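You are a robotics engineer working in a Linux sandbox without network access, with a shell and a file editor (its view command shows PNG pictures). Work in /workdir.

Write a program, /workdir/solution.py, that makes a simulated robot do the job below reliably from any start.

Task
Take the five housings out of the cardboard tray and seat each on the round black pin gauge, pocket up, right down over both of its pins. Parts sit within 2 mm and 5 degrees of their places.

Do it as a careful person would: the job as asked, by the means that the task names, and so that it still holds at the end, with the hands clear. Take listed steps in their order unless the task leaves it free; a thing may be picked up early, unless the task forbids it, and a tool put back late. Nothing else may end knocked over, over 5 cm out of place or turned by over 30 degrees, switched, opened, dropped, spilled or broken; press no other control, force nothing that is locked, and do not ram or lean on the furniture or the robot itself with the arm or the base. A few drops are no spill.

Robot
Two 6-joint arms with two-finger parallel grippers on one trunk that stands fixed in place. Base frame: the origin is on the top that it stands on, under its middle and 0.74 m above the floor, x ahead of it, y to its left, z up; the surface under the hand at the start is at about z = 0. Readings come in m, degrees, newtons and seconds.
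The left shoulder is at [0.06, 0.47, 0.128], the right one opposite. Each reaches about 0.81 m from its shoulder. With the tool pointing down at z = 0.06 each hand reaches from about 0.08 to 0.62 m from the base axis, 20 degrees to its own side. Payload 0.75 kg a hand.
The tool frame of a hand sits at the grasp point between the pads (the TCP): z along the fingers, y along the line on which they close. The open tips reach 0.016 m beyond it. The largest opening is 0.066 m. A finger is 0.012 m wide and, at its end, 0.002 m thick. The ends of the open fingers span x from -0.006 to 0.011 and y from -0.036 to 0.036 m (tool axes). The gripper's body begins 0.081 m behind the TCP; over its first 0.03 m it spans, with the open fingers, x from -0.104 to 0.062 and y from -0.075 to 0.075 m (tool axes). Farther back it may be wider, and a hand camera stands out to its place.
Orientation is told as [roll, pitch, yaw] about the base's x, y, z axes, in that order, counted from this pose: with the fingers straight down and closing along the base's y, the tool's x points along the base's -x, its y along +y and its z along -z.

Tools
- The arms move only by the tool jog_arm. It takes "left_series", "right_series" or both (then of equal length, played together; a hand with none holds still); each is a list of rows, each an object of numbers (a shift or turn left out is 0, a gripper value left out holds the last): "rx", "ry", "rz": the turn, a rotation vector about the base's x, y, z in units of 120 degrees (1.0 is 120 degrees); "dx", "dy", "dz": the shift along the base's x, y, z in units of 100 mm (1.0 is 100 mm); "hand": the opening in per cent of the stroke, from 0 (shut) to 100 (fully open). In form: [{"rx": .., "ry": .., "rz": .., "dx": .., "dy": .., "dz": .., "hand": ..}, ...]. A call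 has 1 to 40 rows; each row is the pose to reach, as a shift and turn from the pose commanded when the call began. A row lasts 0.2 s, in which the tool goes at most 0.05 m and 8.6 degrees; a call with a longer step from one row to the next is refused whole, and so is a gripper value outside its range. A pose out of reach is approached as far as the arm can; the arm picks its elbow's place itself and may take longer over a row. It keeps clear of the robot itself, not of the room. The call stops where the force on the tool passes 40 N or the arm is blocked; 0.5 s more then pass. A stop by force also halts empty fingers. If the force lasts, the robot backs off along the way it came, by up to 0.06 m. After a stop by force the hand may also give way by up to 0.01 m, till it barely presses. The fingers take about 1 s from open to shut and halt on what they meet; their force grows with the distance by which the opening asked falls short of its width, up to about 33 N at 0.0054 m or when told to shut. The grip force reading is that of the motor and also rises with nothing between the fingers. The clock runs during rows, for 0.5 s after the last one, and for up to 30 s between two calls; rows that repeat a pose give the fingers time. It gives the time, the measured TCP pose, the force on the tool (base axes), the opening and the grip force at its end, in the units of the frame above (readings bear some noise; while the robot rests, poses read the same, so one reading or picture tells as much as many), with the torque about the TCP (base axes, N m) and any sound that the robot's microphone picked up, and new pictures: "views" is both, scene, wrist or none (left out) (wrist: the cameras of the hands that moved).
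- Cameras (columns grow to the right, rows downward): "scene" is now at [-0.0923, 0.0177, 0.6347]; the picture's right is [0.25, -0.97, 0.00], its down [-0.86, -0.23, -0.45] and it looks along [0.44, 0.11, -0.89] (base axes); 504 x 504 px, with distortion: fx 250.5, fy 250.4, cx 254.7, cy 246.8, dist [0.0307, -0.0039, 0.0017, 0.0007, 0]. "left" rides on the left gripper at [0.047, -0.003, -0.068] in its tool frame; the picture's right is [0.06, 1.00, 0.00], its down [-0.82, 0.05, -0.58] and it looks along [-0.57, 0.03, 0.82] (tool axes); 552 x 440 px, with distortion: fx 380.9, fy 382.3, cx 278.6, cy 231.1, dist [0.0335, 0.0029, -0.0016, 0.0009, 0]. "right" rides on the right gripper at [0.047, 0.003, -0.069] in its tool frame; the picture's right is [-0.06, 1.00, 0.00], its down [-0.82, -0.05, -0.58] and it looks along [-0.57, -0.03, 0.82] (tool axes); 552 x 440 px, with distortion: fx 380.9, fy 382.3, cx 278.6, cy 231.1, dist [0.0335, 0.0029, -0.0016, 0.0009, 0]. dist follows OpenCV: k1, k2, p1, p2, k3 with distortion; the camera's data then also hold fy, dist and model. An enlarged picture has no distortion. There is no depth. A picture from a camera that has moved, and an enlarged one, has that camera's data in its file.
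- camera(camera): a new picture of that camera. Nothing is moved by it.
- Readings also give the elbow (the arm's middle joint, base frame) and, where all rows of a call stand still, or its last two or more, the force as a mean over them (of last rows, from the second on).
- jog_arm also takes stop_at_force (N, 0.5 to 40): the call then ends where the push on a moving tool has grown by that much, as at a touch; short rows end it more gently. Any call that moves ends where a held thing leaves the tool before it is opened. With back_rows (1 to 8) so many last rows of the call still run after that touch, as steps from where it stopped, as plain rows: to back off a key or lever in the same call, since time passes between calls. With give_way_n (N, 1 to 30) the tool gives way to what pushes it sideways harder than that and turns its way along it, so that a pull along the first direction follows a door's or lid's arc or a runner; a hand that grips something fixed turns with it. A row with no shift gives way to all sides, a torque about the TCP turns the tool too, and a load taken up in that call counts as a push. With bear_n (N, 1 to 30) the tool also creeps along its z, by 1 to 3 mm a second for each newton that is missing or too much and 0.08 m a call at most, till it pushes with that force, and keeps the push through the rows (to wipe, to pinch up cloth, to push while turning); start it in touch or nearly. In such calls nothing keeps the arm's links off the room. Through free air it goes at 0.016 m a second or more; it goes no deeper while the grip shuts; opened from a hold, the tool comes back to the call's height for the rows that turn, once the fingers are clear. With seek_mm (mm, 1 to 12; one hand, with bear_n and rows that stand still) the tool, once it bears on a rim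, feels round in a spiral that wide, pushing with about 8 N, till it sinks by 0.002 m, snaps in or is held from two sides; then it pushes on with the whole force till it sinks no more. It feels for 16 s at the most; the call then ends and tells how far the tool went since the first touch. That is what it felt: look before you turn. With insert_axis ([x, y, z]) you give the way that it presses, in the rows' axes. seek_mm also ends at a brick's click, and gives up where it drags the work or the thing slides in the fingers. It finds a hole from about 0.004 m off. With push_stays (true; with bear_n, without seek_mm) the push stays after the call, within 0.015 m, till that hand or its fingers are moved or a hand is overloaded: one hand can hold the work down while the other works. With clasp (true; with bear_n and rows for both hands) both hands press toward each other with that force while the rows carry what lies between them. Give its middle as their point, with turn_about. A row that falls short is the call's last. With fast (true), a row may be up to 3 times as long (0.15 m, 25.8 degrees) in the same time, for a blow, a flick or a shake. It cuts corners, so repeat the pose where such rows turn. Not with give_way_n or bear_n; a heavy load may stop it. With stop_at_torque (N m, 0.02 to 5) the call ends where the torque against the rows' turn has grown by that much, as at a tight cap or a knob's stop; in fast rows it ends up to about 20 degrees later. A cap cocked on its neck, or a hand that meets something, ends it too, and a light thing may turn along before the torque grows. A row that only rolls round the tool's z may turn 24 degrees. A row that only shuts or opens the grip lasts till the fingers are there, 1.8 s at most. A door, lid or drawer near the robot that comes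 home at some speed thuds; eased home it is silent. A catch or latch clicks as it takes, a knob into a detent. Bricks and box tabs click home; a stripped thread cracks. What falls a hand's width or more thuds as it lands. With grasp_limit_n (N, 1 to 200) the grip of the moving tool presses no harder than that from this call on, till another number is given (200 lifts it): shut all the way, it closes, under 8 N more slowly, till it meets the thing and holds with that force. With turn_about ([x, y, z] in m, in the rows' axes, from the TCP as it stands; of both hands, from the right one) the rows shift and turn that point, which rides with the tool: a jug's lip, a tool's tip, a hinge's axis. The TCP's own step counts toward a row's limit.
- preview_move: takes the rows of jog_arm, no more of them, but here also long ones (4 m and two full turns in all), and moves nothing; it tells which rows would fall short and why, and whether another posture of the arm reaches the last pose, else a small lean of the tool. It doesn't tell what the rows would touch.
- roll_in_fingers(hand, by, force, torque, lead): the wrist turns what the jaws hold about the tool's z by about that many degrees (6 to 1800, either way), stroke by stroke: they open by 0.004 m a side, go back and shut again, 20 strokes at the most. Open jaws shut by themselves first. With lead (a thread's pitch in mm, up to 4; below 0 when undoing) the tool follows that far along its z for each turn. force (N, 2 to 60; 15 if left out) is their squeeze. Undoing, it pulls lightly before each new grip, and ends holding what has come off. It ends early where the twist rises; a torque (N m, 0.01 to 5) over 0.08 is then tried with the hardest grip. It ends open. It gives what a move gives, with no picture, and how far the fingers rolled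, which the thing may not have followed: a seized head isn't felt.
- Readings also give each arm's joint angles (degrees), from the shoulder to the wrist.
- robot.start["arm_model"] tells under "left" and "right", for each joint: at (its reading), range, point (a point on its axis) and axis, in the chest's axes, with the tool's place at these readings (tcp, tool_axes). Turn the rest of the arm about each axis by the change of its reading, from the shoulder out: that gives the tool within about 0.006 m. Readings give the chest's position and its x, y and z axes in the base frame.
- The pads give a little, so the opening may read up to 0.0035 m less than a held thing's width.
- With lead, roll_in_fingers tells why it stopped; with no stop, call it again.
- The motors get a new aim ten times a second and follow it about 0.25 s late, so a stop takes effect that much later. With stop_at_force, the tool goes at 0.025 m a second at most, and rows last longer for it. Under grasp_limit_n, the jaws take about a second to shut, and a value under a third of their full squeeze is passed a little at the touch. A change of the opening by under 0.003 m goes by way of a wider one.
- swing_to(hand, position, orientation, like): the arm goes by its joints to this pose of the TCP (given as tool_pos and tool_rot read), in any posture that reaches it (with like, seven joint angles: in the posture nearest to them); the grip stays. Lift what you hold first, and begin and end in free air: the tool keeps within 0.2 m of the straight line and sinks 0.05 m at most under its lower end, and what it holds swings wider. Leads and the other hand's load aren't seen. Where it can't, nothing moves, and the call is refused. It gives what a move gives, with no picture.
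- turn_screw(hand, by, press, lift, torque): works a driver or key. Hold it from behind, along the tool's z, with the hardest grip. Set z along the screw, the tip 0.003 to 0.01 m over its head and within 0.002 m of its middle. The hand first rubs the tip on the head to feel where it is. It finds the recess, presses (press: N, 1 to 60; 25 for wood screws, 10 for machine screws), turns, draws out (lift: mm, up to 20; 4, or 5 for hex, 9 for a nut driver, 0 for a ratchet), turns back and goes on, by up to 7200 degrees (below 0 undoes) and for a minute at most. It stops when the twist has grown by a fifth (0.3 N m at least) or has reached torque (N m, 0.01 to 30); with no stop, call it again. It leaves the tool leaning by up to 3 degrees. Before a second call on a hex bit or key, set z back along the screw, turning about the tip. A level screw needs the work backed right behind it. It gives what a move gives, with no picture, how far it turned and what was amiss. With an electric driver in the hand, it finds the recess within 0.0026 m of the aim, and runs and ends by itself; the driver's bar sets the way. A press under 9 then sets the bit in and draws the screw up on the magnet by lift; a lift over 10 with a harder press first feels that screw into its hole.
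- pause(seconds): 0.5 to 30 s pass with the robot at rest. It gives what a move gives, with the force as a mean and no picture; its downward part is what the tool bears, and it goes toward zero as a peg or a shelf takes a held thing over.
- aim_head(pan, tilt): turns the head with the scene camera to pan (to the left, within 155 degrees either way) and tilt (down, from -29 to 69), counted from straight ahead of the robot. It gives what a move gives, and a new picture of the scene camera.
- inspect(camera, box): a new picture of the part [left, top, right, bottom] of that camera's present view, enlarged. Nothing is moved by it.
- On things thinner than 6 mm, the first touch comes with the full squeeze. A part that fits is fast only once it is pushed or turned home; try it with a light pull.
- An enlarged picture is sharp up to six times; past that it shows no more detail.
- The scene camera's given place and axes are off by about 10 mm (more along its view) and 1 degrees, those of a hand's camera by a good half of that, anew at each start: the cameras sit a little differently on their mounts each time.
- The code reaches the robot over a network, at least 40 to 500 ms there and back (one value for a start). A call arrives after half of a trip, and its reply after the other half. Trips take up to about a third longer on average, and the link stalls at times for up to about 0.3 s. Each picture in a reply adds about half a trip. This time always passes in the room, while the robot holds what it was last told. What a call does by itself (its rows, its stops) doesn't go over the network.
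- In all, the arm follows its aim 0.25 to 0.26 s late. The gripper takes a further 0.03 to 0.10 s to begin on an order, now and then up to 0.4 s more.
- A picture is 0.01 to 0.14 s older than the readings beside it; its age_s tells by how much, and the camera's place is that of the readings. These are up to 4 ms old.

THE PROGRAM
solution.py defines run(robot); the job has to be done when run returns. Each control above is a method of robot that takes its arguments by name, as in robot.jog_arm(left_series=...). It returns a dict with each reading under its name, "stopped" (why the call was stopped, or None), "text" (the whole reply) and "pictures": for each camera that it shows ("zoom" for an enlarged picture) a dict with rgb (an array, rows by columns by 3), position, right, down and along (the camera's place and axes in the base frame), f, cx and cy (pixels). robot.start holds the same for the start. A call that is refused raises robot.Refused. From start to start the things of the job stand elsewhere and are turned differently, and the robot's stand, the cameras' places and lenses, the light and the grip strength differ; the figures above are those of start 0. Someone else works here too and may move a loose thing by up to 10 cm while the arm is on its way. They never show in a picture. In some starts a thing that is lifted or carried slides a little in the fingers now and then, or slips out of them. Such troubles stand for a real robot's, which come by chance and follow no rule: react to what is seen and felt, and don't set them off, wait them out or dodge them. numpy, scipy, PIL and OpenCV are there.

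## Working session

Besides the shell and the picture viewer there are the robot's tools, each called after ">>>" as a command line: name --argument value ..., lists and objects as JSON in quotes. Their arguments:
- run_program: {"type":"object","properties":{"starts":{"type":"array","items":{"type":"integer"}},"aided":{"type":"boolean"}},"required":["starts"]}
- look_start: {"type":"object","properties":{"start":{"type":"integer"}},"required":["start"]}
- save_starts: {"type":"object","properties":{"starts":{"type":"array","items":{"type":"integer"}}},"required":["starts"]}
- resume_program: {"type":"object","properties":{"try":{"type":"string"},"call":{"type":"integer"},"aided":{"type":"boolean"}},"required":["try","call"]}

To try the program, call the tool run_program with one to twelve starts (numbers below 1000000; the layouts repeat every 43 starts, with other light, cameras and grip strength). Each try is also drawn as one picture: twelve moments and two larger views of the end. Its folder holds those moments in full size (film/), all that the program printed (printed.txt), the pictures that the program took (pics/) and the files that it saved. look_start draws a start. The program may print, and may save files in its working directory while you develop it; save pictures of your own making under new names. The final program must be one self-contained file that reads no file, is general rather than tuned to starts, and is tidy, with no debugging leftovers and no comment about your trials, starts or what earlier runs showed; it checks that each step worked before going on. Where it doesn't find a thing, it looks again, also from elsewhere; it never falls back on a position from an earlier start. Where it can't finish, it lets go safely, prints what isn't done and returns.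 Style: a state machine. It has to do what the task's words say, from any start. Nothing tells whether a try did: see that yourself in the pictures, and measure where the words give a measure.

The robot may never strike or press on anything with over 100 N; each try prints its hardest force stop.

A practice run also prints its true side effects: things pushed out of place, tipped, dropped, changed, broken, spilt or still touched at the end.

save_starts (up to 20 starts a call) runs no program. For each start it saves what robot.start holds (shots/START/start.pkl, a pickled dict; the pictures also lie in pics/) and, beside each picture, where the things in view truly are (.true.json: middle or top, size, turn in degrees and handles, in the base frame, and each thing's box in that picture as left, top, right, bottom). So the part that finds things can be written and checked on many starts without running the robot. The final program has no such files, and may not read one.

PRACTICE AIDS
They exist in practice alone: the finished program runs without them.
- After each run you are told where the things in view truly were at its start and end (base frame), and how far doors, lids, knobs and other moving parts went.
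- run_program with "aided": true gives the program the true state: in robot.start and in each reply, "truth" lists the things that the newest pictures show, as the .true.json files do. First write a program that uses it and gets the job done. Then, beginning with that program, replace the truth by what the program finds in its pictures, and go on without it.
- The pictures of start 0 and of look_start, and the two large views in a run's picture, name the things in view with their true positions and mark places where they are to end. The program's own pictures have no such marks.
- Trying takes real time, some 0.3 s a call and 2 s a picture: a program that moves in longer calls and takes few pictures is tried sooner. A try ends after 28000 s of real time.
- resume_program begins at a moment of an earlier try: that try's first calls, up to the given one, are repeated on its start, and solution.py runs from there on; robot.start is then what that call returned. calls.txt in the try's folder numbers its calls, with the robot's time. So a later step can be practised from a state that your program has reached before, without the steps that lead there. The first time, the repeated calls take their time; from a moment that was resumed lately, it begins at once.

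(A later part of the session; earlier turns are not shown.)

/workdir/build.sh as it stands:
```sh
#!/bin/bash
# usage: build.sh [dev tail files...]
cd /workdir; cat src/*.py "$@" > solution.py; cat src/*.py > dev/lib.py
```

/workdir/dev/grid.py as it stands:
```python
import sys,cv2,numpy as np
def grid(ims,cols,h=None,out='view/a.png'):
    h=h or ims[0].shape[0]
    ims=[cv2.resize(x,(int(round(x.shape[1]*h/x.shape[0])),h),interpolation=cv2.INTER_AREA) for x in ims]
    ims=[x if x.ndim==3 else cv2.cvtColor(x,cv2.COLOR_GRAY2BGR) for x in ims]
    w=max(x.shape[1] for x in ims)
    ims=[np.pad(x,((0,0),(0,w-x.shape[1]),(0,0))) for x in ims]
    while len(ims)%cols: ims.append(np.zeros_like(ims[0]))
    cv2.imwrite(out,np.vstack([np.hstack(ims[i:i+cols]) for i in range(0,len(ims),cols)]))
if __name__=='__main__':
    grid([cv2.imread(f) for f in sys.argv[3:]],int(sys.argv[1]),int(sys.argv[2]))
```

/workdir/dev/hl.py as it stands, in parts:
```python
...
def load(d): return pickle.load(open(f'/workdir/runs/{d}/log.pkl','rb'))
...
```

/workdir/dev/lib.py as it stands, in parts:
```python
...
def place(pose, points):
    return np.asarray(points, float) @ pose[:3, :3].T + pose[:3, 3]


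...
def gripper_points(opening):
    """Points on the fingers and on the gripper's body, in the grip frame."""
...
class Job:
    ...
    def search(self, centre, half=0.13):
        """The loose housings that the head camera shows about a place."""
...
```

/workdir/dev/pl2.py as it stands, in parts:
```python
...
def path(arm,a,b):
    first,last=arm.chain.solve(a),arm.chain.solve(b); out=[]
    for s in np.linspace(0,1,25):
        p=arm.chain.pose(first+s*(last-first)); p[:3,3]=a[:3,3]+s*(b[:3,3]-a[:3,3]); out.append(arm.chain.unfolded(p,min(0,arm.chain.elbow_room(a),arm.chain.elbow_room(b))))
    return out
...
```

```bash
cd /workdir && cat dev/tail_pole.py && cat > dev/t9.py <<'EOF'
import pickle, re, numpy as np
d = pickle.load(open('/workdir/runs/022_start0/pole.pkl','rb'))
print(len(d))
for phi,z,yaw,poses,text in d:
    m = re.search(r'row[s]? (\d+)', text) if 'short' in text else None
    r = None
    if m:
        k=int(m.group(1)); r = np.linalg.norm(np.array(poses[k-1])[:2,3])
    print(phi, z, yaw, None if r is None else round(r,3), text[text.find('short'):][:110].replace('\n',' ') if m else '')
EOF
python dev/t9.py | head -150
```

```text
import pickle
def run(robot):
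    out = []
    arm = Arm(robot, 'left')
    arm.swing(arm.joints_for(level_frame((0.25, 0.2, 0.15), 0) @ POINTING_DOWN))
    origin = arm.chain.pose(arm.aim) @ TOOL_IN_GRIP
    for phi in (90, 45, 0):
        for z in (0.008, 0.1):
            for yaw in range(-180, 60, 30):
                rows = []; poses = []
                for r in [0.2] + list(np.arange(0.16, 0.035, -0.005)):
                    pose = level_frame((r * np.cos(phi * DEG), r * np.sin(phi * DEG), z), yaw * DEG) @ POINTING_DOWN
                    ch = difference(pose @ TOOL_IN_GRIP, origin) / np.repeat([0.1, 120 * DEG], 3)
                    rows.append(dict(zip(("dx", "dy", "dz", "rx", "ry", "rz"), ch.tolist()))); poses.append(pose)
                try: t = robot.preview_move(left_series=rows)['text']
                except robot.Refused as e: t = 'REFUSED ' + str(e)
                out.append((phi, z, yaw, poses, t))
    pickle.dump(out, open('pole.pkl', 'wb')); print(out[0][-1][:600]); print(out[20][-1][:600])
48
90 0.008 -180 0.2 short: row 1, 2, 3, 4, 5, 6, 7, 8, 9, 10, 11, 12, 13, 14, 15, 16, 17, 18, 19, 20, 21, 22, 23, 24, 25, 26 (row 
90 0.008 -150 0.105 short: row 13, 14, 15, 16, 17, 18, 19, 20, 21, 22, 23, 24, 25, 26 (row 13: the arm would meet the robot's body
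90 0.008 -120 0.11 short: row 12, 13, 14, 15, 16, 17, 18, 19, 20, 21, 22, 23, 24, 25, 26 (row 12: the arm would meet the robot's 
90 0.008 -90 0.135 short: row 7, 8, 9, 10, 11, 12, 13, 14, 15, 16, 17, 18, 19, 20, 21, 22, 23, 24, 25, 26 (row 7: the arm would m
90 0.008 -60 0.08 short: row 18, 19, 20, 21, 22, 23, 24, 25, 26 (row 18: the arm would meet the robot's body; short by 0.005 m a
90 0.008 -30 0.105 short: row 13, 14, 15, 16, 17, 18, 19, 20, 21, 22, 23, 24, 25, 26 (row 13: the arm would meet the robot's body
90 0.008 0 0.1 short: row 14, 15, 16, 17, 18, 19, 20, 21, 22, 23, 24, 25, 26 (row 14: the arm would meet the robot's body; sh
90 0.008 30 0.1 short: row 14, 15, 16, 17, 18, 19, 20, 21, 22, 23, 24, 25, 26 (row 14: the arm would meet the robot's body; sh
90 0.1 -180 0.2 short: row 1, 2, 3, 4, 5, 6, 7, 8, 9, 10, 11, 12, 13, 14, 15, 16, 17, 18, 19, 20, 21, 22, 23, 24, 25, 26 (row 
90 0.1 -150 0.075 short: row 19, 20, 21, 22, 23, 24, 25, 26 (row 19: the arm would meet the robot's body; short by 0.004 m and 0
90 0.1 -120 0.125 short: row 9, 10, 11, 12, 13, 14, 15, 16, 17, 18, 19, 20, 21, 22, 23, 24, 25, 26 (row 9: the arm would meet th
90 0.1 -90 0.11 short: row 12, 13, 14, 15, 16, 17, 18, 19, 20, 21, 22, 23, 24, 25, 26 (row 12: the arm would meet the robot's 
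90 0.1 -60 0.07 short: row 20, 21, 22, 23, 24, 25, 26 (row 20: the arm would meet the robot's body; short by 0.007 m and 0.0 d
90 0.1 -30 0.085 short: row 17, 18, 19, 20, 21, 22, 23, 24, 25, 26 (row 17: the arm would meet the robot's body; short by 0.007
90 0.1 0 0.075 short: row 19, 20, 21, 22, 23, 24, 25, 26 (row 19: the arm would meet the robot's body; short by 0.007 m and 0
90 0.1 30 0.05 short: row 24, 25, 26 (row 24: the arm would meet the robot's body; short by 0.007 m and 0.0 degrees; no clear
45 0.008 -180 0.2 short: row 1, 2, 3, 4, 5, 6, 7, 8, 9, 10, 11, 12, 13, 14, 15, 16, 17, 18, 19, 20, 21, 22, 23, 24, 25, 26 (row 
45 0.008 -150 0.12 short: row 10, 11, 12, 13, 14, 15, 16, 17, 18, 19, 20, 21, 22, 23, 24, 25, 26 (row 10: the arm would meet the 
45 0.008 -120 0.11 short: row 12, 13, 14, 15, 16, 17, 18, 19, 20, 21, 22, 23, 24, 25, 26 (row 12: the arm would meet the robot's 
45 0.008 -90 0.095 short: row 15, 16, 17, 18, 19, 20, 21, 22, 23, 24, 25, 26 (row 15: the arm would meet the robot's body; short 
45 0.008 -60 0.105 short: row 13, 14, 15, 16, 17, 18, 19, 20, 21, 22, 23, 24, 25, 26 (row 13: the arm would meet the robot's body
45 0.008 -30 0.1 short: row 14, 15, 16, 17, 18, 19, 20, 21, 22, 23, 24, 25, 26 (row 14: the arm would meet the robot's body; sh
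45 0.008 0 0.085 short: row 17, 18, 19, 20, 21, 22, 23, 24, 25, 26 (row 17: the arm would meet the robot's body; short by 0.007
45 0.008 30 0.075 short: row 19, 20, 21, 22, 23, 24, 25, 26 (row 19: the arm would meet the robot's body; short by 0.007 m and 0
45 0.1 -180 0.2 short: row 1, 2, 3, 4, 5, 6, 7, 8, 9, 10, 11, 12, 13, 14, 15, 16, 17, 18, 19, 20, 21, 22, 23, 24, 25, 26 (row 
45 0.1 -150 0.095 short: row 15, 16, 17, 18, 19, 20, 21, 22, 23, 24, 25, 26 (row 15: the arm would meet the robot's body; short 
45 0.1 -120 None 
45 0.1 -90 0.06 short: row 22, 23, 24, 25, 26 (row 22: the arm would meet the robot's body; short by 0.006 m and 0.0 degrees; 
45 0.1 -60 0.065 short: row 21, 22, 23, 24, 25, 26 (row 21: the arm would meet the robot's body; short by 0.004 m and 0.0 degre
45 0.1 -30 0.06 short: row 22, 23, 24, 25, 26 (row 22: the arm would meet the robot's body; short by 0.007 m and 0.0 degrees; 
45 0.1 0 None 
45 0.1 30 0.045 short: row 25, 26 (row 25: the arm would meet the robot's body; short by 0.006 m and 0.0 degrees; no clear pos
0 0.008 -180 0.2 short: row 1, 2, 3, 4, 5, 6, 7, 8, 9, 10, 11, 12, 13, 14, 15, 16, 17, 18, 19, 20, 21, 22, 23, 24, 25, 26 (row 
0 0.008 -150 0.08 short: row 18, 19, 20, 21, 22, 23, 24, 25, 26 (row 18: the arm would meet the robot's body; short by 0.005 m a
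0 0.008 -120 0.105 short: row 13, 14, 15, 16, 17, 18, 19, 20, 21, 22, 23, 24, 25, 26 (row 13: the arm would meet the robot's body
0 0.008 -90 0.1 short: row 14, 15, 16, 17, 18, 19, 20, 21, 22, 23, 24, 25, 26 (row 14: the arm would meet the robot's body; sh
0 0.008 -60 0.1 short: row 14, 15, 16, 17, 18, 19, 20, 21, 22, 23, 24, 25, 26 (row 14: the arm would meet the robot's body; sh
0 0.008 -30 0.07 short: row 20, 21, 22, 23, 24, 25, 26 (row 20: the arm would meet the robot's body; short by 0.007 m and 0.0 d
0 0.008 0 0.07 short: row 20, 21, 22, 23, 24, 25, 26 (row 20: the arm would meet the robot's body; short by 0.007 m and 0.0 d
0 0.008 30 0.07 short: row 20, 21, 22, 23, 24, 25, 26 (row 20: the arm would meet the robot's body; short by 0.007 m and 0.0 d
0 0.1 -180 0.2 short: row 1, 2, 3, 4, 5, 6, 7, 8, 9, 10, 11, 12, 13, 14, 15, 16, 17, 18, 19, 20, 21, 22, 23, 24, 25, 26 (row 
0 0.1 -150 0.04 short: row 26 (row 26: the arm would meet the robot's body; short by 0.004 m and 0.0 degrees; no clear posture
0 0.1 -120 0.06 short: row 22, 23, 24, 25, 26 (row 22: the arm would meet the robot's body; short by 0.003 m and 0.0 degrees; 
0 0.1 -90 0.055 short: row 23, 24, 25, 26 (row 23: the arm would meet the robot's body; short by 0.008 m and 0.0 degrees; no c
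0 0.1 -60 0.055 short: row 23, 24, 25, 26 (row 23: the arm would meet the robot's body; short by 0.004 m and 0.0 degrees; no c
0 0.1 -30 None 
0 0.1 0 0.04 short: row 26 (row 26: the arm would meet the robot's body; short by 0.005 m and 0.0 degrees; no clear posture
0 0.1 30 None 
```

```bash
cd /workdir && cat dev/br.sh dev/hl.py | head -80; cat dev/tail_drop.py; cat dev/tail_dev.py
```

```text
#!/bin/bash
# brief diag: br.sh 020_start42 [from] [to]
awk -v a=${2:-0} -v b=${3:-99999} '{n=substr($1,2)+0} n>=a && n<=b' /workdir/runs/$1/diag.txt | grep "MISCHIEF\|   move\|toppled?\|TROUBLE\|enter\|found\|\] \(sweep\|put_aside\)\|END\|STOPPED" | sed 's/| truth.*//' | cut -c1-150
# helpers for logged hand views
import sys,pickle; sys.path.insert(0,'/workdir/dev')
from lib import *
from draw import draw
from grid import grid as montage
def pic(p): return p if p['rgb'].ndim==3 else dict(p,rgb=cv2.imdecode(p['rgb'],1))
def load(d): return pickle.load(open(f'/workdir/runs/{d}/log.pkl','rb'))
def handview(log,n):
    name,k,r=log[n-1]; side=k['camera']; p=pic(r['pictures'][side])
    return View(p,camera_pose(p)),r,side

_glide = Arm.glide
def glide(self, goal, stride=0.02, learn=True):
    job = _S['job']
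    if _S.get('state') == 'carry' and stride == 0.02 and _S.get('drops', 0) < 2 and not toppled(job.move.housing) and not job.bench.on_gauge(job.move.housing[:3, 3]):
        rng = _S.setdefault('rng', np.random.default_rng(int(abs(job.bench.gauge[0, 3]) * 1e7) % 100000))
        if job.move.station is not None and rng.uniform() < 0.5:
            d = goal[:3, 3] - self.pose[:3, 3]; back = min(rng.uniform(0, 0.07) / np.linalg.norm(d), 0.8)
            _glide(self, moved(goal, -back * d * (1, 1, 0), (0, 0, rng.normal(0, 0.2))))
            _S['drops'] = _S.get('drops', 0) + 1; _say('MISCHIEF drop', _f(self.pose @ job.held), 'gauge', _f(job.bench.gauge), list(job.bench.placed))
            self.set_opening(STROKE)
            raise Trouble('dropped')
    return _glide(self, goal, stride, learn)
Arm.glide = glide

import pickle, time, os, traceback
_D = open('diag.txt', 'w'); _S = {'n': 0, 'view': None, 'img': None, 'k': 0, 'truth': None, 'tt': -1}
os.makedirs('ov', exist_ok=True)
def _say(*a):
    print(f"[{_S['n']}]", *a, file=_D, flush=True)
def _f(p): return f"({p[0,3]*1e3:.1f},{p[1,3]*1e3:.1f},{p[2,3]*1e3:.1f} y{yaw_of(p)/DEG:.1f} t{tilt_of(p)/DEG:.1f})"
def _d(a, b): return str((difference(a, b) * [1e3, 1e3, 1e3, 1/DEG, 1/DEG, 1/DEG]).round(1).tolist()).replace(' ', '')
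def _truth():
    return ' '.join(f"{x['name'].split()[-1][:4]}({x['centre'][0]*1e3:.0f},{x['centre'][1]*1e3:.0f},{x['centre'][2]*1e3:.0f} y{x.get('yaw')} t{x.get('tilt')})" for x in _S['truth'] or [] if 'hous' in x['name'] or 'tray' in x['name'])
class Rec:
    def __init__(s, robot): s._r = robot; s.start = robot.start; s.Refused = robot.Refused; s.log = []
    def __getattr__(s, name):
        def call(**k):
            _S['n'] += 1
            r = getattr(s._r, name)(**k)
            light = dict(r)
            if light.get('pictures'):
                light['pictures'] = {c: dict(p, rgb=cv2.imencode('.png', p['rgb'])[1]) for c, p in r['pictures'].items()}
            s.log.append((name, k, light)); _S['last'] = r
            if 'left_contact_force' in r: _S['r'] = r
            if r.get('truth'): _S['truth'] = r['truth']
            if r.get('stopped'): _say('STOPPED', r['stopped'])
            return r
        return call
def _draw(outline, pose, col):
    v = _S['view']
    if outline is HOUSING and place(inverse(pose), v.eye)[2] < 0.55 * np.linalg.norm(place(inverse(pose), v.eye)): outline = housing_shown(v, pose)
    if _S['img'] is None:
        _S['img'] = v.rgb[..., ::-1].copy()
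    px, n, sh = outline.project(v, pose)
    for p in px[sh]: cv2.circle(_S['img'], (int(p[0]*16), int(p[1]*16)), 12, col, -1, cv2.LINE_AA, 4)
    cv2.imwrite(f"ov/{_S['k']:04d}.jpg", _S['img'])
_views = []
_look = Arm.look
def look(self):
    v = _look(self); _S.update(view=v, img=None, k=_S['n'])
    j = _S['job']; b = j.bench
    _views.append(dict(n=_S['n'], side=self.side, pose=v.pose.copy(), grip=self.pose, opening=self.opening, held=None if j.held is None else j.held.copy(), gauge=b.gauge, tray=b.tray, placed=dict(b.placed), loose=[p.copy() for p in b.loose], housing=j.move.housing.copy() if j.move else None, state=_S.get('state')))
    cv2.imwrite(f"ov/{_S['k']:04d}.jpg", v.rgb[..., ::-1]); return v
Arm.look = look
_correct = Arm.correct
def correct(self, seen, actual):
    g = actual is _S['job'].bench.gauge; o = GAUGE if g else HOUSING; v = _S['view']
    _draw(o, seen, (0, 255, 0))
    q = max(_S.pop('gq')) if g else _S['seen'].quality if toppled(seen) else HOUSING.quality(v, seen, 0.17)
    d = _d(seen, actual); _correct(self, seen, actual)
    j = _S['job']; extra = ''
    if g and j.held is not None and j.move: extra = 'held-goal ' + _d(self.pose @ j.held, j.move.goal)
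    elif not g and j.move: extra = 'grip-goal ' + _d(self.pose, j.move.housing @ j.move.grasp.grip)
    _say('   ', 'gauge' if g else 'housing', f'q{q:.2f}', 'off', d, extra, 'F', str(_S['r'][self.side + '_contact_force']).replace(' ', ''))
Arm.correct = correct
_mh = measure_housing
def measure_housing(view, pose, slack):
    r = _mh(view, pose, slack); _S['seen'] = r
    if _S.get('state') == 'survey' and slack is AT_REST: _say('    station', f'q{r.quality:.2f}', _d(r.pose, pose))
    elif slack is AFTER_A_SLIDE or slack is WHEN_TOPPLED or (r.quality < GOOD_FIT and slack[5] < 3): _say('    weak/wide', f'q{r.quality:.2f}', _d(r.pose, pose))
    return r
_mg = measure_gauge
def measure_gauge(view, pose, stations, slack):
    r = _mg(view, pose, stations, slack); _S.setdefault('gq', []).append(r.quality)
    if slack is OFF_COURSE: _say('    gauge-wide', np.round(_S['gq'], 2).tolist())
    return r
_fh = find_housings
def find_housings(view, *a, **k):
    r = _fh(view, *a, **k)
    if view is _S['view']:
        for s in r: _draw(HOUSING, s.pose, (255, 255, 0))
        _say('    found', [f'{_f(s.pose)} q{s.quality:.2f}' for s in r])
    return r
_ft = find_toppled
def find_toppled(view, spot, floor):
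    _S['quiet'] = 1; r = _ft(view, spot, floor); _S['quiet'] = 0
    _say('    toppled?', spot.round(3), _f(r.pose), f'q{r.quality:.2f}', 'n', r.pose[:3, 2].round(2), 'x', r.pose[:3, 0].round(2))
    if view is _S['view']: _draw(HOUSING, r.pose, (255, 0, 255))
    return r
_enter = Job.enter
def enter(self, pose):
    _say('    enter', _f(pose), _d(pose, min((self.bench.station(k) for k in range(5)), key=lambda s: spacing(s, pose))))
    return _enter(self, pose)
Job.enter = enter
def _wrap(name):
    f = getattr(Job, name)
    def g(self, *a, **k):
        _say(name, f"t={_S['r']['t']:.0f}" if 'r' in _S else ''); _S['state'] = name
        try: r = f(self, *a, **k)
        except BaseException as e:
            _say('TROUBLE', name, repr(e), '| truth', _truth())
            if not isinstance(e, Trouble): traceback.print_exc(file=_D); _D.flush()
            raise
        if name == 'survey': _say('   loose', *[_f(p) for p in self.bench.loose], 'placed', list(self.bench.placed))
        if name == 'choose' and self.move:
            m = self.move; _say('   move', m.arm.side, _f(m.housing), 'pinch' if m.grasp.pinch else 'diam', round(m.grasp.angle/DEG), round(m.grasp.lean/DEG), f'merit {m.grasp.merit(self.bench, m.arm, m.housing, m.housing)*1e3:.1f}', '->', _f(m.goal), m.station)
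        return r
    g.__name__ = name
    setattr(Job, name, g)
for _n in [n for n in Job.__dict__ if n in 'prepare locate_gauge meet_gauge survey seek choose approach confirm take carry set_down line_up lower release recover sweep check finish put_aside turn_over'.split()]: _wrap(_n)
_ov = Head.overview
def overview(self):
    r = _ov(self)
    if _S['truth']: _say('   truth', _truth())
    return r
Head.overview = overview
_sh = Job.sight_held
def sight_held(self):
    old = self.held; arm = self.move.arm
    keep = {}
    global hide_housing
    hh = hide_housing
    def spy(view, pose):
        keep['q'] = housing_shown(view, pose).support(view, pose) if abs(self.move.grasp.lean) > 0.3 else HOUSING.quality(view, pose); _draw(HOUSING, pose, (0, 0, 255)); hh(view, pose)
    hide_housing = spy
    try: v = _sh(self)
    finally: hide_housing = hh
    c = np.abs(difference(self.held, old) * [1e3, 1e3, 1e3, 1/DEG, 1/DEG, 1/DEG]).max()
    _say('    held', f"q{keep['q']:.2f}", ('CHANGE ' + _d(self.held, old)) if c > 1 else '', 'vs plan', _d(self.held, inverse(self.move.grasp.grip)), 'w', arm.opening, 'z', round((arm.pose @ self.held)[2, 3]*1e3, 1))
    return v
Job.sight_held = sight_held
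def run(robot):
    rec = Rec(robot); job = Job(rec); _S['job'] = job; t = time.process_time()
    try: job.run()
    finally:
        _say('END cpu', round(time.process_time() - t), 'patience', job.patience, 'placed', len(job.bench.placed), 't', _S['r']['t'])
        pickle.dump((robot.start, rec.log), open('log.pkl', 'wb')); pickle.dump(_views, open('views.pkl', 'wb'))
```

```bash
cd /workdir
./build.sh dev/tail_dev.py; cat > dev/t9.py <<'EOF'
import pickle, re, sys, numpy as np
sys.path.insert(0,'/workdir/dev')
from lib import *
d = pickle.load(open('/workdir/runs/022_start0/pole.pkl','rb'))
F,B = gripper_points(0.0655)
for phi,z,yaw,poses,text in d:
    m = re.search(r'short: row (\d+)', text)
    if not m or int(m.group(1))==1: continue
    k=int(m.group(1)); sh = re.search(r'short by ([\d.]+) m', text)
    p = poses[k-2]
    b = place(p,B); f=place(p,F)
    rb = np.linalg.norm(b[:,:2],axis=1); i=rb.argmin()
    print(phi, z, yaw, 'r', round(np.linalg.norm(p[:2,3]),3), 'fing', round(np.linalg.norm(f[:,:2],axis=1).min(),3), 'body', round(rb[i],3), B[i], b[i].round(3))
EOF
python dev/t9.py; python - <<'EOF'
import pickle
d = pickle.load(open('/workdir/runs/022_start0/pole.pkl','rb'))
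print(d[3][-1])
EOF
```

```text
90 0.008 -150 r 0.11 fing 0.042 body 0.023 [-0.045  0.075 -0.097] [-0.001  0.023  0.105]
90 0.008 -120 r 0.115 fing 0.071 body 0.024 [-0.108  0.035 -0.1  ] [-0.024  0.004  0.108]
90 0.008 -90 r 0.14 fing 0.116 body 0.032 [-0.108  0.    -0.1  ] [0.    0.032 0.108]
90 0.008 -60 r 0.085 fing 0.046 body 0.029 [-0.045 -0.045 -0.25 ] [-0.016  0.024  0.258]
90 0.008 -30 r 0.11 fing 0.042 body 0.023 [-0.045 -0.075 -0.097] [0.001 0.023 0.105]
90 0.008 0 r 0.105 fing 0.042 body 0.03 [ 0.    -0.075 -0.097] [0.    0.03  0.105]
90 0.008 30 r 0.105 fing 0.044 body 0.024 [ 0.035 -0.075 -0.097] [0.007 0.023 0.105]
90 0.1 -150 r 0.08 fing 0.013 body 0.008 [-0.045  0.075 -0.097] [-0.001 -0.007  0.197]
90 0.1 -120 r 0.13 fing 0.084 body 0.03 [-0.108  0.035 -0.1  ] [-0.024  0.019  0.2  ]
90 0.1 -90 r 0.115 fing 0.093 body 0.007 [-0.108  0.    -0.1  ] [0.    0.007 0.2  ]
90 0.1 -60 r 0.075 fing 0.037 body 0.021 [-0.045 -0.045 -0.25 ] [-0.016  0.014  0.35 ]
90 0.1 -30 r 0.09 fing 0.023 body 0.003 [-0.045 -0.075 -0.097] [0.001 0.003 0.197]
90 0.1 0 r 0.08 fing 0.017 body 0.005 [ 0.    -0.075 -0.097] [0.    0.005 0.197]
90 0.1 30 r 0.055 fing 0.014 body 0.018 [ 0.045 -0.045 -0.25 ] [-0.016 -0.006  0.35 ]
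45 0.008 -150 r 0.125 fing 0.092 body 0.013 [-0.108  0.035 -0.1  ] [0.012 0.004 0.108]
45 0.008 -120 r 0.115 fing 0.083 body 0.006 [-0.108 -0.035 -0.1  ] [-0.003  0.005  0.108]
45 0.008 -90 r 0.1 fing 0.043 body 0.026 [-0.045 -0.075 -0.097] [-0.004  0.026  0.105]
45 0.008 -60 r 0.11 fing 0.044 body 0.035 [-0.045 -0.075 -0.097] [0.035 0.001 0.105]
45 0.008 -30 r 0.105 fing 0.04 body 0.028 [ 0.035 -0.075 -0.097] [0.006 0.027 0.105]
45 0.008 0 r 0.09 fing 0.044 body 0.026 [ 0.045 -0.045 -0.25 ] [0.019 0.019 0.258]
45 0.008 30 r 0.08 fing 0.059 body 0.024 [ 0.058 -0.035 -0.1  ] [ 0.024 -0.003  0.108]
45 0.1 -150 r 0.1 fing 0.069 body 0.015 [-0.108  0.035 -0.1  ] [-0.005 -0.014  0.2  ]
45 0.1 -90 r 0.065 fing 0.022 body 0.001 [-0.045 -0.045 -0.25 ] [0.001 0.001 0.35 ]
45 0.1 -60 r 0.07 fing 0.011 body 0.02 [ 0.    -0.075 -0.097] [-0.015  0.012  0.197]
45 0.1 -30 r 0.065 fing 0.002 body 0.021 [ 0.    -0.075 -0.097] [ 0.008 -0.019  0.197]
45 0.1 30 r 0.05 fing 0.035 body 0.008 [ 0.052 -0.02  -0.084] [ 0.    -0.008  0.184]
0 0.008 -150 r 0.085 fing 0.046 body 0.029 [-0.045 -0.045 -0.25 ] [0.024 0.016 0.258]
0 0.008 -120 r 0.11 fing 0.042 body 0.023 [-0.045 -0.075 -0.097] [ 0.023 -0.001  0.105]
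0 0.008 -90 r 0.105 fing 0.042 body 0.03 [ 0.    -0.075 -0.097] [ 0.03  -0.     0.105]
0 0.008 -60 r 0.105 fing 0.044 body 0.024 [ 0.035 -0.075 -0.097] [ 0.023 -0.007  0.105]
0 0.008 -30 r 0.075 fing 0.046 body 0.007 [ 0.058 -0.035 -0.1  ] [ 0.007 -0.001  0.108]
0 0.008 0 r 0.075 fing 0.065 body 0.017 [ 0.058  0.    -0.1  ] [0.017 0.    0.108]
0 0.008 30 r 0.075 fing 0.046 body 0.007 [ 0.058  0.035 -0.1  ] [0.007 0.001 0.108]
0 0.1 -150 r 0.045 fing 0.015 body 0.023 [-0.045 -0.045 -0.25 ] [-0.016  0.016  0.35 ]
0 0.1 -120 r 0.065 fing 0.008 body 0.017 [-0.045 -0.045 -0.25 ] [ 0.004 -0.016  0.35 ]
0 0.1 -90 r 0.06 fing 0.003 body 0.015 [ 0.    -0.075 -0.097] [-0.015 -0.     0.197]
0 0.1 -60 r 0.06 fing 0.015 body 0.017 [ 0.045 -0.045 -0.25 ] [-0.001  0.016  0.35 ]
0 0.1 0 r 0.045 fing 0.042 body 0.013 [ 0.058  0.    -0.1  ] [-0.013  0.     0.2  ]
left hand would fall short: row 7, 8, 9, 10, 11, 12, 13, 14, 15, 16, 17, 18, 19, 20, 21, 22, 23, 24, 25, 26 (row 7: the arm would meet the robot's body; short by 0.003 m and 0.0 degrees; no clear posture reaches the last pose from here)
```

View /workdir/start0/pics/000_scene.png

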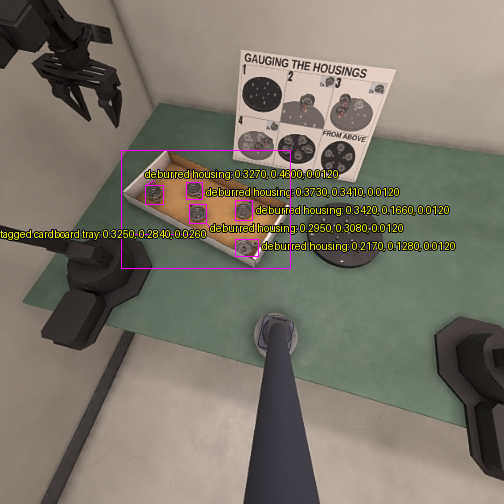

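```bash
cd /workdir && dev/br.sh 021_start73 | head -40; echo; dev/br.sh 021_start69 | head -60
```

```text
[16]    move right (292.5,-79.2,3.0 y-156.1 t0.0) pinch 187 0 merit 7.7 -> (150.0,-110.0,0.0 y90.0 t0.0) None
[18]     found ['(296.1,-77.4,2.5 y-156.1 t2.1) q0.88']
[30] STOPPED stopped in row 10 (right hand): the held thing left the tool; the commanded pose is now the measured one
[30] TROUBLE carry Trouble('the right arm stopped: stopped in row 10 (right hand): the held thing left the tool; the commanded pose is now the measure
[39]    move right (291.3,-79.3,3.0 y-157.9 t0.0) pinch 187 0 merit 7.8 -> (150.0,-110.0,0.0 y90.0 t0.0) None
[42]     found ['(296.8,-79.4,2.4 y-159.8 t1.3) q0.87']
[73]    move right (153.9,-112.9,0.0 y90.6 t0.0) diam 0 0 merit 11.8 -> (228.2,-285.8,17.5 y36.0 t0.0) 3
[76]     found ['(154.4,-107.9,1.9 y89.6 t1.5) q0.89']
[89] MISCHIEF drop (202.4,-222.3,60.9 y32.3 t0.4) gauge (283.0,-246.0,17.5 y-0.0 t0.0) []
[90] TROUBLE carry Trouble('dropped') 
[113]     toppled? [ 0.22  -0.228  0.025] (204.7,-233.7,18.0 y10.7 t0.2) q0.84 n [-0. -0.  1.] x [0.98 0.19 0.  ]
[113]    move right (204.7,-233.7,18.0 y10.7 t0.2) diam 0 0 merit 10.6 -> (228.2,-285.8,17.5 y36.0 t0.0) 3
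[116]     found ['(205.0,-232.0,18.5 y10.6 t0.9) q0.88']
[144]     enter (228.6,-285.6,17.2 y35.9 t0.1) [0.3,0.2,-0.3,-0.1,0.1,-0.1]
[150]    move left (385.7,91.6,3.0 y-63.4 t0.0) diam 225 0 merit 9.7 -> (150.0,-20.0,0.0 y75.0 t0.0) None
[153]     found ['(387.4,105.6,0.8 y-63.6 t2.6) q0.83']
[155]    move left (385.7,91.6,3.0 y-63.4 t0.0) diam 225 0 merit 9.7 -> (150.0,-20.0,0.0 y75.0 t0.0) None
[157]     found ['(385.8,91.5,3.6 y-63.0 t1.9) q0.82']
[192]    move right (154.9,-20.9,0.0 y76.2 t0.0) diam 0 0 merit 12.0 -> (303.8,-310.4,17.5 y108.0 t0.0) 4
[195]     found ['(158.8,-18.2,2.4 y76.2 t0.3) q0.89']
[228]     enter (303.9,-310.4,17.5 y107.7 t0.3) [0.1,-0.0,0.0,-0.2,0.1,-0.2]
[234]    move left (270.1,127.1,3.0 y2.6 t0.0) diam 0 0 merit 11.4 -> (150.0,-20.0,0.0 y75.0 t0.0) None
[237]     found ['(271.1,131.0,3.9 y2.2 t1.7) q0.87']
[265]    move right (154.5,-23.0,0.0 y75.4 t0.0) diam 0 0 merit 12.0 -> (228.3,-206.3,17.5 y-36.0 t0.0) 2
[268]     found ['(157.4,-17.5,3.5 y75.5 t0.7) q0.89']
[270]    move right (154.5,-23.0,0.0 y75.4 t0.0) diam 0 0 merit 12.0 -> (228.3,-206.3,17.5 y-36.0 t0.0) 2
[272]     found ['(154.6,-23.0,-0.1 y75.3 t0.0) q0.89']
[283] STOPPED stopped in row 11 (right hand): the held thing left the tool; the commanded pose is now the measured one
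[283] TROUBLE carry Trouble('the right arm stopped: stopped in row 11 (right hand): the held thing left the tool; the commanded pose is now the measur
[293]    move right (152.8,-26.7,0.0 y75.7 t0.0) diam 0 0 merit 12.0 -> (228.3,-206.3,17.5 y-36.0 t0.0) 2
[296]     found ['(154.0,-28.3,0.6 y75.6 t0.6) q0.88']
[307] STOPPED stopped in row 11 (right hand): the held thing left the tool; the commanded pose is now the measured one
[307] TROUBLE carry Trouble('the right arm stopped: stopped in row 11 (right hand): the held thing left the tool; the commanded pose is now the measur
[317]    move right (152.2,-26.8,0.0 y75.8 t0.0) diam 0 0 merit 12.0 -> (228.3,-206.3,17.5 y-36.0 t0.0) 2
[320]     found ['(153.3,-28.8,0.3 y75.5 t0.4) q0.88']
[334] MISCHIEF drop (224.7,-197.6,76.1 y-40.2 t0.3) gauge (283.0,-246.0,17.5 y-0.0 t0.0) [3, 4]
[335] TROUBLE carry Trouble('dropped') 
[359]     toppled? [ 0.239 -0.193  0.025] (234.8,-202.5,26.8 y-13.1 t23.0) q0.88 n [0.28 0.27 0.92] x [ 0.94 -0.26 -0.21]
[359]    move right (234.8,-202.5,26.8 y-13.1 t23.0) diam 0 0 merit 7.0 -> (228.3,-206.3,17.5 y-36.0 t0.0) 2
[362]     toppled? [ 0.238 -0.193  0.025] (235.5,-199.2,28.7 y-13.2 t22.3) q0.88 n [0.28 0.25 0.93] x [ 0.94 -0.26 -0.22]

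[16]    move right (223.3,-4.3,3.0 y-164.5 t0.0) diam 20 0 merit 6.8 -> (270.4,-267.8,17.5 y36.5 t0.0) 3
[18]     found ['(225.7,-2.3,2.3 y-164.0 t2.3) q0.83']
[21] TROUBLE take Trouble('the housing is no longer where it was') 
[26]    move right (280.6,-3.0,3.0 y-164.1 t0.0) diam 0 0 merit 9.2 -> (270.4,-267.8,17.5 y36.5 t0.0) 3
[29]     found ['(282.0,-3.1,2.3 y-164.0 t0.4) q0.79']
[63]     enter (270.8,-267.6,17.3 y36.5 t0.2) [0.4,0.2,-0.2,-0.1,0.2,0.0]
[69]    move right (223.5,64.1,3.0 y-164.0 t0.0) diam 0 0 merit 7.6 -> (346.2,-291.8,17.5 y108.5 t0.0) 4
[72]     found ['(227.3,66.8,3.0 y-163.6 t1.5) q0.78']
[109]     enter (346.3,-291.8,17.6 y108.3 t0.3) [0.1,0.0,0.1,-0.3,0.1,-0.1]
[115]    move left (166.5,132.3,3.0 y83.2 t0.0) diam 135 0 merit 11.3 -> (230.0,10.0,3.0 y75.0 t0.0) None
[118]     found ['(173.8,129.5,2.1 y81.9 t0.9) q0.75']
[120]    move left (166.5,132.3,3.0 y83.2 t0.0) diam 135 0 merit 11.3 -> (230.0,10.0,3.0 y75.0 t0.0) None
[122]     found ['(166.2,132.1,2.8 y83.2 t0.5) q0.75']
[149]    move right (229.4,11.3,3.0 y74.9 t0.0) diam 0 0 merit 12.0 -> (269.7,-188.3,17.5 y-35.5 t0.0) 2
[152]     found ['(233.1,15.2,2.3 y75.1 t0.6) q0.89']
[167] MISCHIEF drop (263.1,-146.9,76.6 y-16.6 t0.3) gauge (324.8,-227.6,17.5 y0.5 t0.0) [3, 4]
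[168] TROUBLE carry Trouble('dropped') 
[192]     toppled? [ 0.238 -0.132  0.025] (250.7,-98.5,23.1 y57.8 t162.3) q0.40 n [ 0.24 -0.19 -0.95] x [0.68 0.73 0.03]
[192]     toppled? [ 0.275 -0.121  0.025] (246.1,-98.7,27.6 y2.0 t145.7) q0.44 n [ 0.56 -0.05 -0.83] x [-0.81  0.19 -0.56]
[192]     toppled? [ 0.329 -0.197  0.025] (341.8,-219.7,43.5 y52.1 t157.4) q0.28 n [ 0.17 -0.34 -0.92] x [0.99 0.04 0.17]
[192] sweep t=395
[195]     found []
[195]     toppled? [ 0.271 -0.118  0.025] (263.6,-107.8,23.5 y81.0 t71.5) q0.74 n [-0.55 -0.77  0.32] x [-0.2   0.49  0.85]
[195]     enter (263.6,-107.8,23.5 y81.0 t71.5) [-6.1,80.5,6.0,-5.3,-83.4,98.9]
[195]    move left (241.4,251.4,3.0 y-81.4 t0.0) pinch 300 0 merit 8.4 -> (230.0,10.0,3.0 y0.0 t0.0) None
[199]     found ['(242.1,252.5,3.1 y-81.2 t0.8) q0.89']
[242]     toppled? [ 0.268 -0.108  0.025] (251.9,-123.9,28.2 y-154.0 t107.5) q0.58 n [ 0.57  0.76 -0.3 ] x [-0.2   0.49  0.85]
[242]    move right (230.6,11.7,3.0 y0.3 t0.0) diam 0 0 merit 11.3 -> (269.7,-188.3,17.5 y-35.5 t0.0) 2
[244]     found ['(233.9,15.3,2.7 y0.2 t0.8) q0.88']
[279]     enter (270.0,-188.1,17.6 y-35.7 t0.3) [0.3,0.2,0.1,0.2,0.2,-0.2]
[302]     toppled? [0.127 0.194 0.025] (139.0,220.5,32.8 y-161.9 t113.0) q0.42 n [ 0.07  0.92 -0.39] x [-0.91  0.21  0.35]
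[302]     toppled? [0.101 0.253 0.025] (135.6,231.8,29.9 y69.5 t148.5) q0.40 n [ 0.51  0.11 -0.85] x [-0.61  0.74 -0.28]
[302]     toppled? [0.19  0.051 0.025] (168.4,30.0,31.3 y-93.2 t144.0) q0.11 n [ 0.31 -0.5  -0.81] x [-0.84  0.25 -0.48]
[302] sweep t=668
[305]     found []
[305]     toppled? [0.253 0.185 0.025] (302.0,219.8,29.9 y-143.6 t162.4) q0.20 n [-0.29  0.09 -0.95] x [ 0.32 -0.93 -0.18]
[307]     found []
[309]     found []
[309]     toppled? [0.141 0.202 0.025] (141.8,236.3,27.6 y81.9 t155.8) q0.26 n [ 0.36  0.19 -0.91] x [-0.85  0.47 -0.24]
[311]     found []
[311]     toppled? [ 0.322 -0.034  0.025] (319.7,-60.6,36.7 y126.9 t124.5) q0.37 n [-0.24  0.79 -0.57] x [-0.18 -0.61 -0.77]
[311]     toppled? [ 0.201 -0.028  0.025] (231.3,-33.2,33.6 y142.6 t124.9) q0.19 n [-0.05 -0.82 -0.57] x [-0.84 -0.27  0.46]
[313]     found []
[313]     toppled? [0.234 0.329 0.025] (244.3,336.9,29.1 y73.0 t85.6) q0.28 n [0.91 0.4  0.08] x [-0.26  0.72 -0.65]
[315]     found []
[315]     toppled? [0.344 0.109 0.025] (338.2,77.8,23.5 y-59.0 t68.8) q0.23 n [-0.92  0.12  0.36] x [ 0.12 -0.8   0.58]
[317]     found []
[321]     found ['(270.2,-187.2,17.5 y-35.7 t0.5) q0.88']
[321]     toppled? [ 0.269 -0.119  0.025] (261.4,-108.4,23.4 y80.4 t71.5) q0.74 n [-0.54 -0.78  0.32] x [-0.19  0.48  0.86]
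[321]     enter (261.4,-108.4,23.4 y80.4 t71.5) [-8.3,79.9,5.9,-4.3,-83.4,98.4]
[321]    move left (146.5,240.4,3.0 y154.3 t0.0) diam 150 15 merit 9.4 -> (230.0,10.0,3.0 y75.0 t0.0) None
[324]     found ['(145.7,241.1,3.5 y154.2 t2.6) q0.91']
[366]     toppled? [ 0.267 -0.108  0.025] (252.7,-103.4,26.2 y-47.5 t159.1) q0.41 n [ 0.01  0.36 -0.93] x [0.7  0.67 0.26]
[366]     toppled? [ 0.321 -0.043  0.025] (314.1,-71.1,33.6 y133.1 t107.6) q0.33 n [-0.36  0.88 -0.3 ] x [-0.22 -0.4  -0.89]
[366]     toppled? [ 0.169 -0.079  0.025] (171.6,-84.5,28.7 y-47.2 t86.8) q0.39 n [-0.13 -0.99  0.06] x [ 0.76 -0.13 -0.64]
[366] sweep t=949
[369]     found ['(225.6,7.7,2.8 y74.1 t1.7) q0.72']
[369]     toppled? [ 0.217 -0.031  0.025] (225.0,17.2,32.3 y-102.9 t152.4) q0.45 n [-0.21 -0.41 -0.89] x [ 0.6   0.66 -0.45]
[369]     toppled? [0.245 0.058 0.025] (229.9,17.5,33.0 y-119.6 t131.3) q0.62 n [-0.73 -0.18 -0.66] x [ 0.61 -0.6  -0.52]
[371]     found ['(226.1,7.4,4.1 y74.2 t0.9) q0.71']
```

```bash
cd /workdir && dev/br.sh 021_start68 | head -90; echo; grep -n "does not show the gauge" -B14 runs/021_start75/diag.txt | cut -c1-190 | head -40
```

```text
[16]    move right (361.0,-8.7,3.0 y-112.5 t0.0) diam 10 0 merit 7.7 -> (274.8,-277.2,17.5 y36.6 t0.0) 3
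[18]     found ['(366.2,-6.0,1.9 y-111.9 t1.4) q0.79']
[23] TROUBLE take Trouble('the housing is no longer where it was') 
[28]    move left (296.7,39.7,3.0 y-110.3 t0.0) pinch 113 0 merit 8.1 -> (160.0,-20.0,0.0 y0.0 t0.0) None
[31]     found ['(306.6,38.7,1.2 y-110.1 t3.8) q0.78']
[33]    move left (296.7,39.7,3.0 y-110.3 t0.0) pinch 113 0 merit 8.1 -> (160.0,-20.0,0.0 y0.0 t0.0) None
[35]     found ['(296.5,39.5,2.5 y-110.1 t1.2) q0.80']
[63]    move right (162.9,-24.4,0.0 y0.7 t0.0) diam 0 0 merit 11.2 -> (274.8,-277.2,17.5 y36.6 t0.0) 3
[66]     found ['(159.5,-26.2,-0.9 y-0.4 t1.9) q0.86']
[96]     enter (275.2,-276.9,17.4 y36.7 t0.2) [0.4,0.3,-0.1,-0.2,-0.0,0.0]
[102]    move left (380.9,73.2,3.0 y131.6 t0.0) diam 180 0 merit 12.0 -> (160.0,-20.0,0.0 y75.0 t0.0) None
[105]     found ['(383.3,73.5,3.9 y131.1 t2.0) q0.88']
[130]    move right (163.6,-25.5,0.0 y74.7 t0.0) diam 0 0 merit 12.0 -> (350.7,-301.0,17.5 y108.6 t0.0) 4
[133]     found ['(166.2,-22.8,-1.1 y74.9 t0.6) q0.88']
[169]     enter (350.9,-300.9,17.7 y109.2 t0.1) [0.2,0.0,0.2,-0.1,0.1,0.5]
[175]    move left (285.2,120.3,3.0 y101.7 t0.0) pinch 300 0 merit 8.3 -> (160.0,-20.0,0.0 y75.0 t0.0) None
[178]     found ['(287.6,122.9,2.5 y102.4 t1.8) q0.81']
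[204]    move right (165.1,-23.4,0.0 y75.8 t0.0) diam 0 0 merit 12.0 -> (273.9,-197.7,17.5 y-35.4 t0.0) 2
[207]     found ['(168.0,-21.1,-1.0 y75.8 t0.8) q0.88']
[240]     enter (274.0,-197.5,17.8 y-35.8 t0.2) [0.1,0.2,0.3,0.1,0.1,-0.4]
[246]    move left (379.6,229.9,3.0 y-113.6 t0.0) diam 135 0 merit 11.4 -> (160.0,-20.0,0.0 y75.0 t0.0) None
[249]     found ['(381.8,228.7,2.7 y-113.9 t1.0) q0.90']
[277]    move right (169.3,-24.7,0.0 y75.6 t0.0) diam 0 0 merit 12.0 -> (396.7,-236.1,17.5 y-179.4 t0.0) 0
[280]     found ['(171.6,-22.8,-0.5 y75.6 t0.3) q0.88']
[293] MISCHIEF drop (394.3,-234.4,76.0 y164.3 t0.1) gauge (329.1,-236.9,17.5 y0.6 t0.0) [3, 4, 2]
[294] TROUBLE carry Trouble('dropped') 
[318]     toppled? [ 0.375 -0.169  0.025] (381.4,-182.4,40.8 y-179.3 t85.7) q0.70 n [0.43 0.9  0.08] x [-0.82  0.36  0.44]
[318]    move left (313.3,302.5,3.0 y-18.4 t0.0) diam -15 0 merit 12.0 -> (160.0,-20.0,0.0 y75.0 t0.0) None
[321]     found ['(313.3,303.5,3.8 y-19.1 t1.9) q0.88']
[364]     toppled? [ 0.041 -0.032  0.025] (4.3,-2.5,30.1 y74.5 t124.7) q0.43 n [ 0.54  0.62 -0.57] x [-0.66 -0.1  -0.74]
[364]     toppled? [ 0.244 -0.073  0.025] (259.5,-49.6,29.6 y-165.4 t127.4) q0.46 n [-0.79  0.09 -0.61] x [ 0.52 -0.43 -0.74]
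[364]     toppled? [0.041 0.018 0.025] (5.2,-1.2,29.5 y47.9 t143.7) q0.41 n [ 0.57  0.16 -0.81] x [-0.8   0.32 -0.5 ]
[364] sweep t=767
[367]     found ['(170.0,-19.9,-0.7 y74.4 t0.6) q0.87']
[367]     toppled? [0.173 0.011 0.025] (167.6,-29.0,30.2 y77.2 t125.1) q0.37 n [ 0.38  0.73 -0.57] x [-0.48 -0.38 -0.79]
[367]     toppled? [ 0.2   -0.025  0.025] (169.9,-38.5,29.9 y-58.2 t121.3) q0.43 n [-0.25  0.82 -0.52] x [0.1  0.55 0.83]
[367]     toppled? [ 0.175 -0.061  0.025] (169.7,-30.7,25.2 y-80.2 t141.8) q0.38 n [-0.02  0.62 -0.79] x [0.11 0.78 0.61]
[369]     found ['(171.1,-21.2,0.0 y74.5 t0.7) q0.78']
[369]     toppled? [ 0.29  -0.032  0.025] (274.4,-72.4,26.8 y111.0 t76.9) q0.36 n [0.15 0.96 0.23] x [-0.46  0.27 -0.85]
[369]     toppled? [ 0.204 -0.029  0.025] (177.4,-24.2,22.5 y-116.5 t166.6) q0.57 n [ 0.06  0.23 -0.97] x [0.04 0.97 0.23]
[371]     found []
[373]     found ['(274.9,-197.6,18.1 y-35.8 t0.6) q0.86']
[373]     toppled? [ 0.298 -0.157  0.025] (270.6,-195.8,42.9 y-92.7 t164.7) q0.41 n [ 0.24  0.11 -0.96] x [ 0.75 -0.65  0.12]
[373]     toppled? [ 0.253 -0.084  0.025] (270.4,-59.6,27.6 y-24.2 t99.1) q0.46 n [ 0.33 -0.93 -0.16] x [ 0.65  0.34 -0.68]
[373]     toppled? [ 0.263 -0.118  0.025] (272.5,-70.0,27.7 y-44.9 t112.1) q0.45 n [ 0.05 -0.93 -0.38] x [ 0.65  0.32 -0.69]
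[377]     found []
[377]     toppled? [0.06  0.149 0.025] (32.2,131.7,27.8 y-176.7 t98.9) q0.09 n [-0.49  0.86 -0.15] x [-0.74 -0.51 -0.44]
[379]     found []
[382]     found []
[384]     found []
[384]     toppled? [ 0.378 -0.172  0.025] (395.8,-191.4,40.6 y95.4 t85.3) q0.53 n [0.53 0.84 0.08] x [-0.48  0.38 -0.79]
[384]     toppled? [ 0.426 -0.195  0.025] (416.0,-171.7,30.6 y84.1 t110.9) q0.47 n [-0.53 -0.77 -0.36] x [-0.58  0.02  0.82]
[384]     toppled? [ 0.454 -0.08   0.025] (433.9,-58.2,26.6 y-155.5 t95.6) q0.41 n [-0.48 -0.87 -0.1 ] x [-0.49  0.36 -0.8 ]
[386]     found ['(273.8,-277.5,18.1 y36.7 t0.3) q0.84', '(369.9,-294.0,-5.3 y108.6 t8.2) q0.68']
[386]     toppled? [ 0.242 -0.239  0.025] (252.9,-283.5,46.3 y87.0 t138.7) q0.36 n [ 0.55 -0.37 -0.75] x [0.8  0.49 0.34]
[386]     toppled? [ 0.303 -0.315  0.025] (270.1,-291.4,46.2 y-72.3 t125.8) q0.27 n [-0.01  0.81 -0.59] x [0.28 0.57 0.78]
[386]     toppled? [ 0.329 -0.216  0.025] (341.2,-247.2,46.4 y3.8 t143.8) q0.28 n [ 0.33  0.49 -0.81] x [ 0.37 -0.85 -0.36]
[389]     found []
[392]     found ['(351.1,-302.5,16.9 y108.9 t3.2) q0.87']
[392]     toppled? [ 0.413 -0.215  0.025] (400.1,-185.9,44.8 y96.8 t149.9) q0.47 n [-0.5   0.03 -0.87] x [ 0.21  0.97 -0.09]
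[392]     toppled? [ 0.397 -0.238  0.025] (389.6,-247.8,45.3 y68.9 t144.8) q0.33 n [ 0.49  0.31 -0.82] x [-0.87  0.16 -0.46]
[395]     found []
[395]     toppled? [0.405 0.34  0.025] (429.1,346.3,22.6 y49.4 t63.0) q0.45 n [0.88 0.14 0.45] x [ 0.24  0.69 -0.68]
[398]     found []
[401]     found []
[401]     toppled? [0.24  0.387 0.025] (260.8,371.4,29.0 y69.1 t148.1) q0.52 n [ 0.21  0.48 -0.85] x [-0.39 -0.75 -0.53]
[401]     toppled? [0.284 0.443 0.025] (260.1,409.8,26.7 y-26.6 t80.1) q0.26 n [ 0.05 -0.98  0.17] x [ 0.88 -0.04 -0.48]
[404]     found []
[404]     toppled? [ 0.347 -0.384  0.025] (320.4,-381.6,30.7 y-106.5 t121.5) q0.17 n [-0.8   0.3  -0.52] x [-0.39 -0.92  0.06]
[407]     found []
[409]     found []
[409]     toppled? [0.424 0.375 0.025] (426.5,368.5,26.8 y-68.8 t69.5) q0.47 n [0.91 0.23 0.35] x [ 0.29 -0.95 -0.11]
[409]     toppled? [0.45  0.395 0.025] (411.5,393.9,23.2 y-133.5 t67.8) q0.45 n [ 0.23 -0.9   0.38] x [-0.77 -0.4  -0.49]
[412]     found []
[412]     toppled? [ 0.539 -0.367  0.025] (533.0,-350.1,24.0 y47.8 t68.5) q0.42 n [ 0.93 -0.04  0.37] x [ 0.27  0.76 -0.6 ]
[415]     found []
[416] TROUBLE sweep Trouble('a housing is missing') 
[420]    move right (171.5,-21.9,0.0 y74.5 t0.0) diam 0 0 merit 12.0 -> (396.7,-236.1,17.5 y-179.4 t0.0) 0
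[422]     found ['(170.0,-20.1,-0.5 y74.5 t0.2) q0.89']
[450]     enter (396.8,-235.8,17.6 y-179.1 t0.3) [0.1,0.3,0.1,-0.3,0.1,0.2]
[472]     toppled? [0.311 0.063 0.025] (288.2,30.9,32.7 y-168.9 t113.1) q0.12 n [-0.67  0.63 -0.39] x [-0.4  -0.75 -0.53]
[472] sweep t=1308
[474]     found []
[476]     found []
[478]     found []
[480]     found []
[480]     toppled? [0.405 0.341 0.025] (410.8,344.5,26.3 y42.6 t58.3) q0.35 n [ 0.85 -0.05  0.53] x [ 0.4   0.7  -0.59]
[484]     found []
[484]     toppled? [ 0.29  -0.03   0.025] (273.8,-71.8,26.4 y22.5 t81.2) q0.33 n [0.06 0.99 0.15] x [ 0.9   0.01 -0.43]
[487]     found []

126-[212]     held q0.90  vs plan [-0.0,-0.3,0.1,-0.1,-0.5,-0.1] w 0.0499 z 60.0
127-[212]     gauge q0.82 off [0.3,-0.3,0.0,0.3,-0.1,0.0] held-goal [0.0,0.8,42.7,-0.5,-0.2,0.0] F [-1.1,-0.8,-1.2]
128-[212] line_up t=574
129-[214]     held q0.89  vs plan [-0.0,-0.3,0.0,-0.2,-0.5,-0.2] w 0.0499 z 44.9
130-[214]     gauge q0.74 off [-0.6,-0.3,-0.3,-0.1,0.1,-0.1] held-goal [0.1,-0.2,27.5,0.1,-0.1,-0.0] F [1.3,2.2,-0.4]
131-[219]     held q0.90  vs plan [-0.0,-0.3,0.0,-0.2,-0.5,-0.1] w 0.0499 z 33.7
132-[219]     gauge q0.78 off [0.3,0.5,-0.3,-0.2,-0.1,0.1] held-goal [-0.9,-0.7,16.5,0.1,0.2,-0.1] F [1.7,3.2,0.1]
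133-[223]     held q0.90  vs plan [0.0,-0.3,-0.0,-0.2,-0.4,-0.1] w 0.0499 z 33.5
134-[223]     gauge q0.81 off [-0.2,0.1,-0.1,-0.1,0.0,0.0] held-goal [0.4,0.4,16.1,0.6,-0.2,-0.1] F [1.4,3.3,0.2]
135-[223] lower t=596
136-[225]     held q0.89  vs plan [0.0,-0.3,-0.0,-0.2,-0.4,-0.0] w 0.0499 z 26.9
137-[225]     gauge q0.81 off [0.1,-0.1,-0.2,-0.0,-0.1,0.0] held-goal [0.7,0.6,9.6,0.1,0.3,-0.2] F [-1.2,0.1,-2.1]
138-[227]     held q0.87  vs plan [0.1,-0.3,-0.0,-0.1,-0.4,-0.0] w 0.0499 z 20.5
139-[227]     gauge-wide [0.48, 0.48]
140:[227] TROUBLE lower Trouble('the hand camera does not show the gauge') | truth hous(304,318,12 y-165.0 t0) hous(357,239,12 y-109.0 t0) hous(271,185,12 y157.0 t0) hous(367,95,12 y136.0 t0
```

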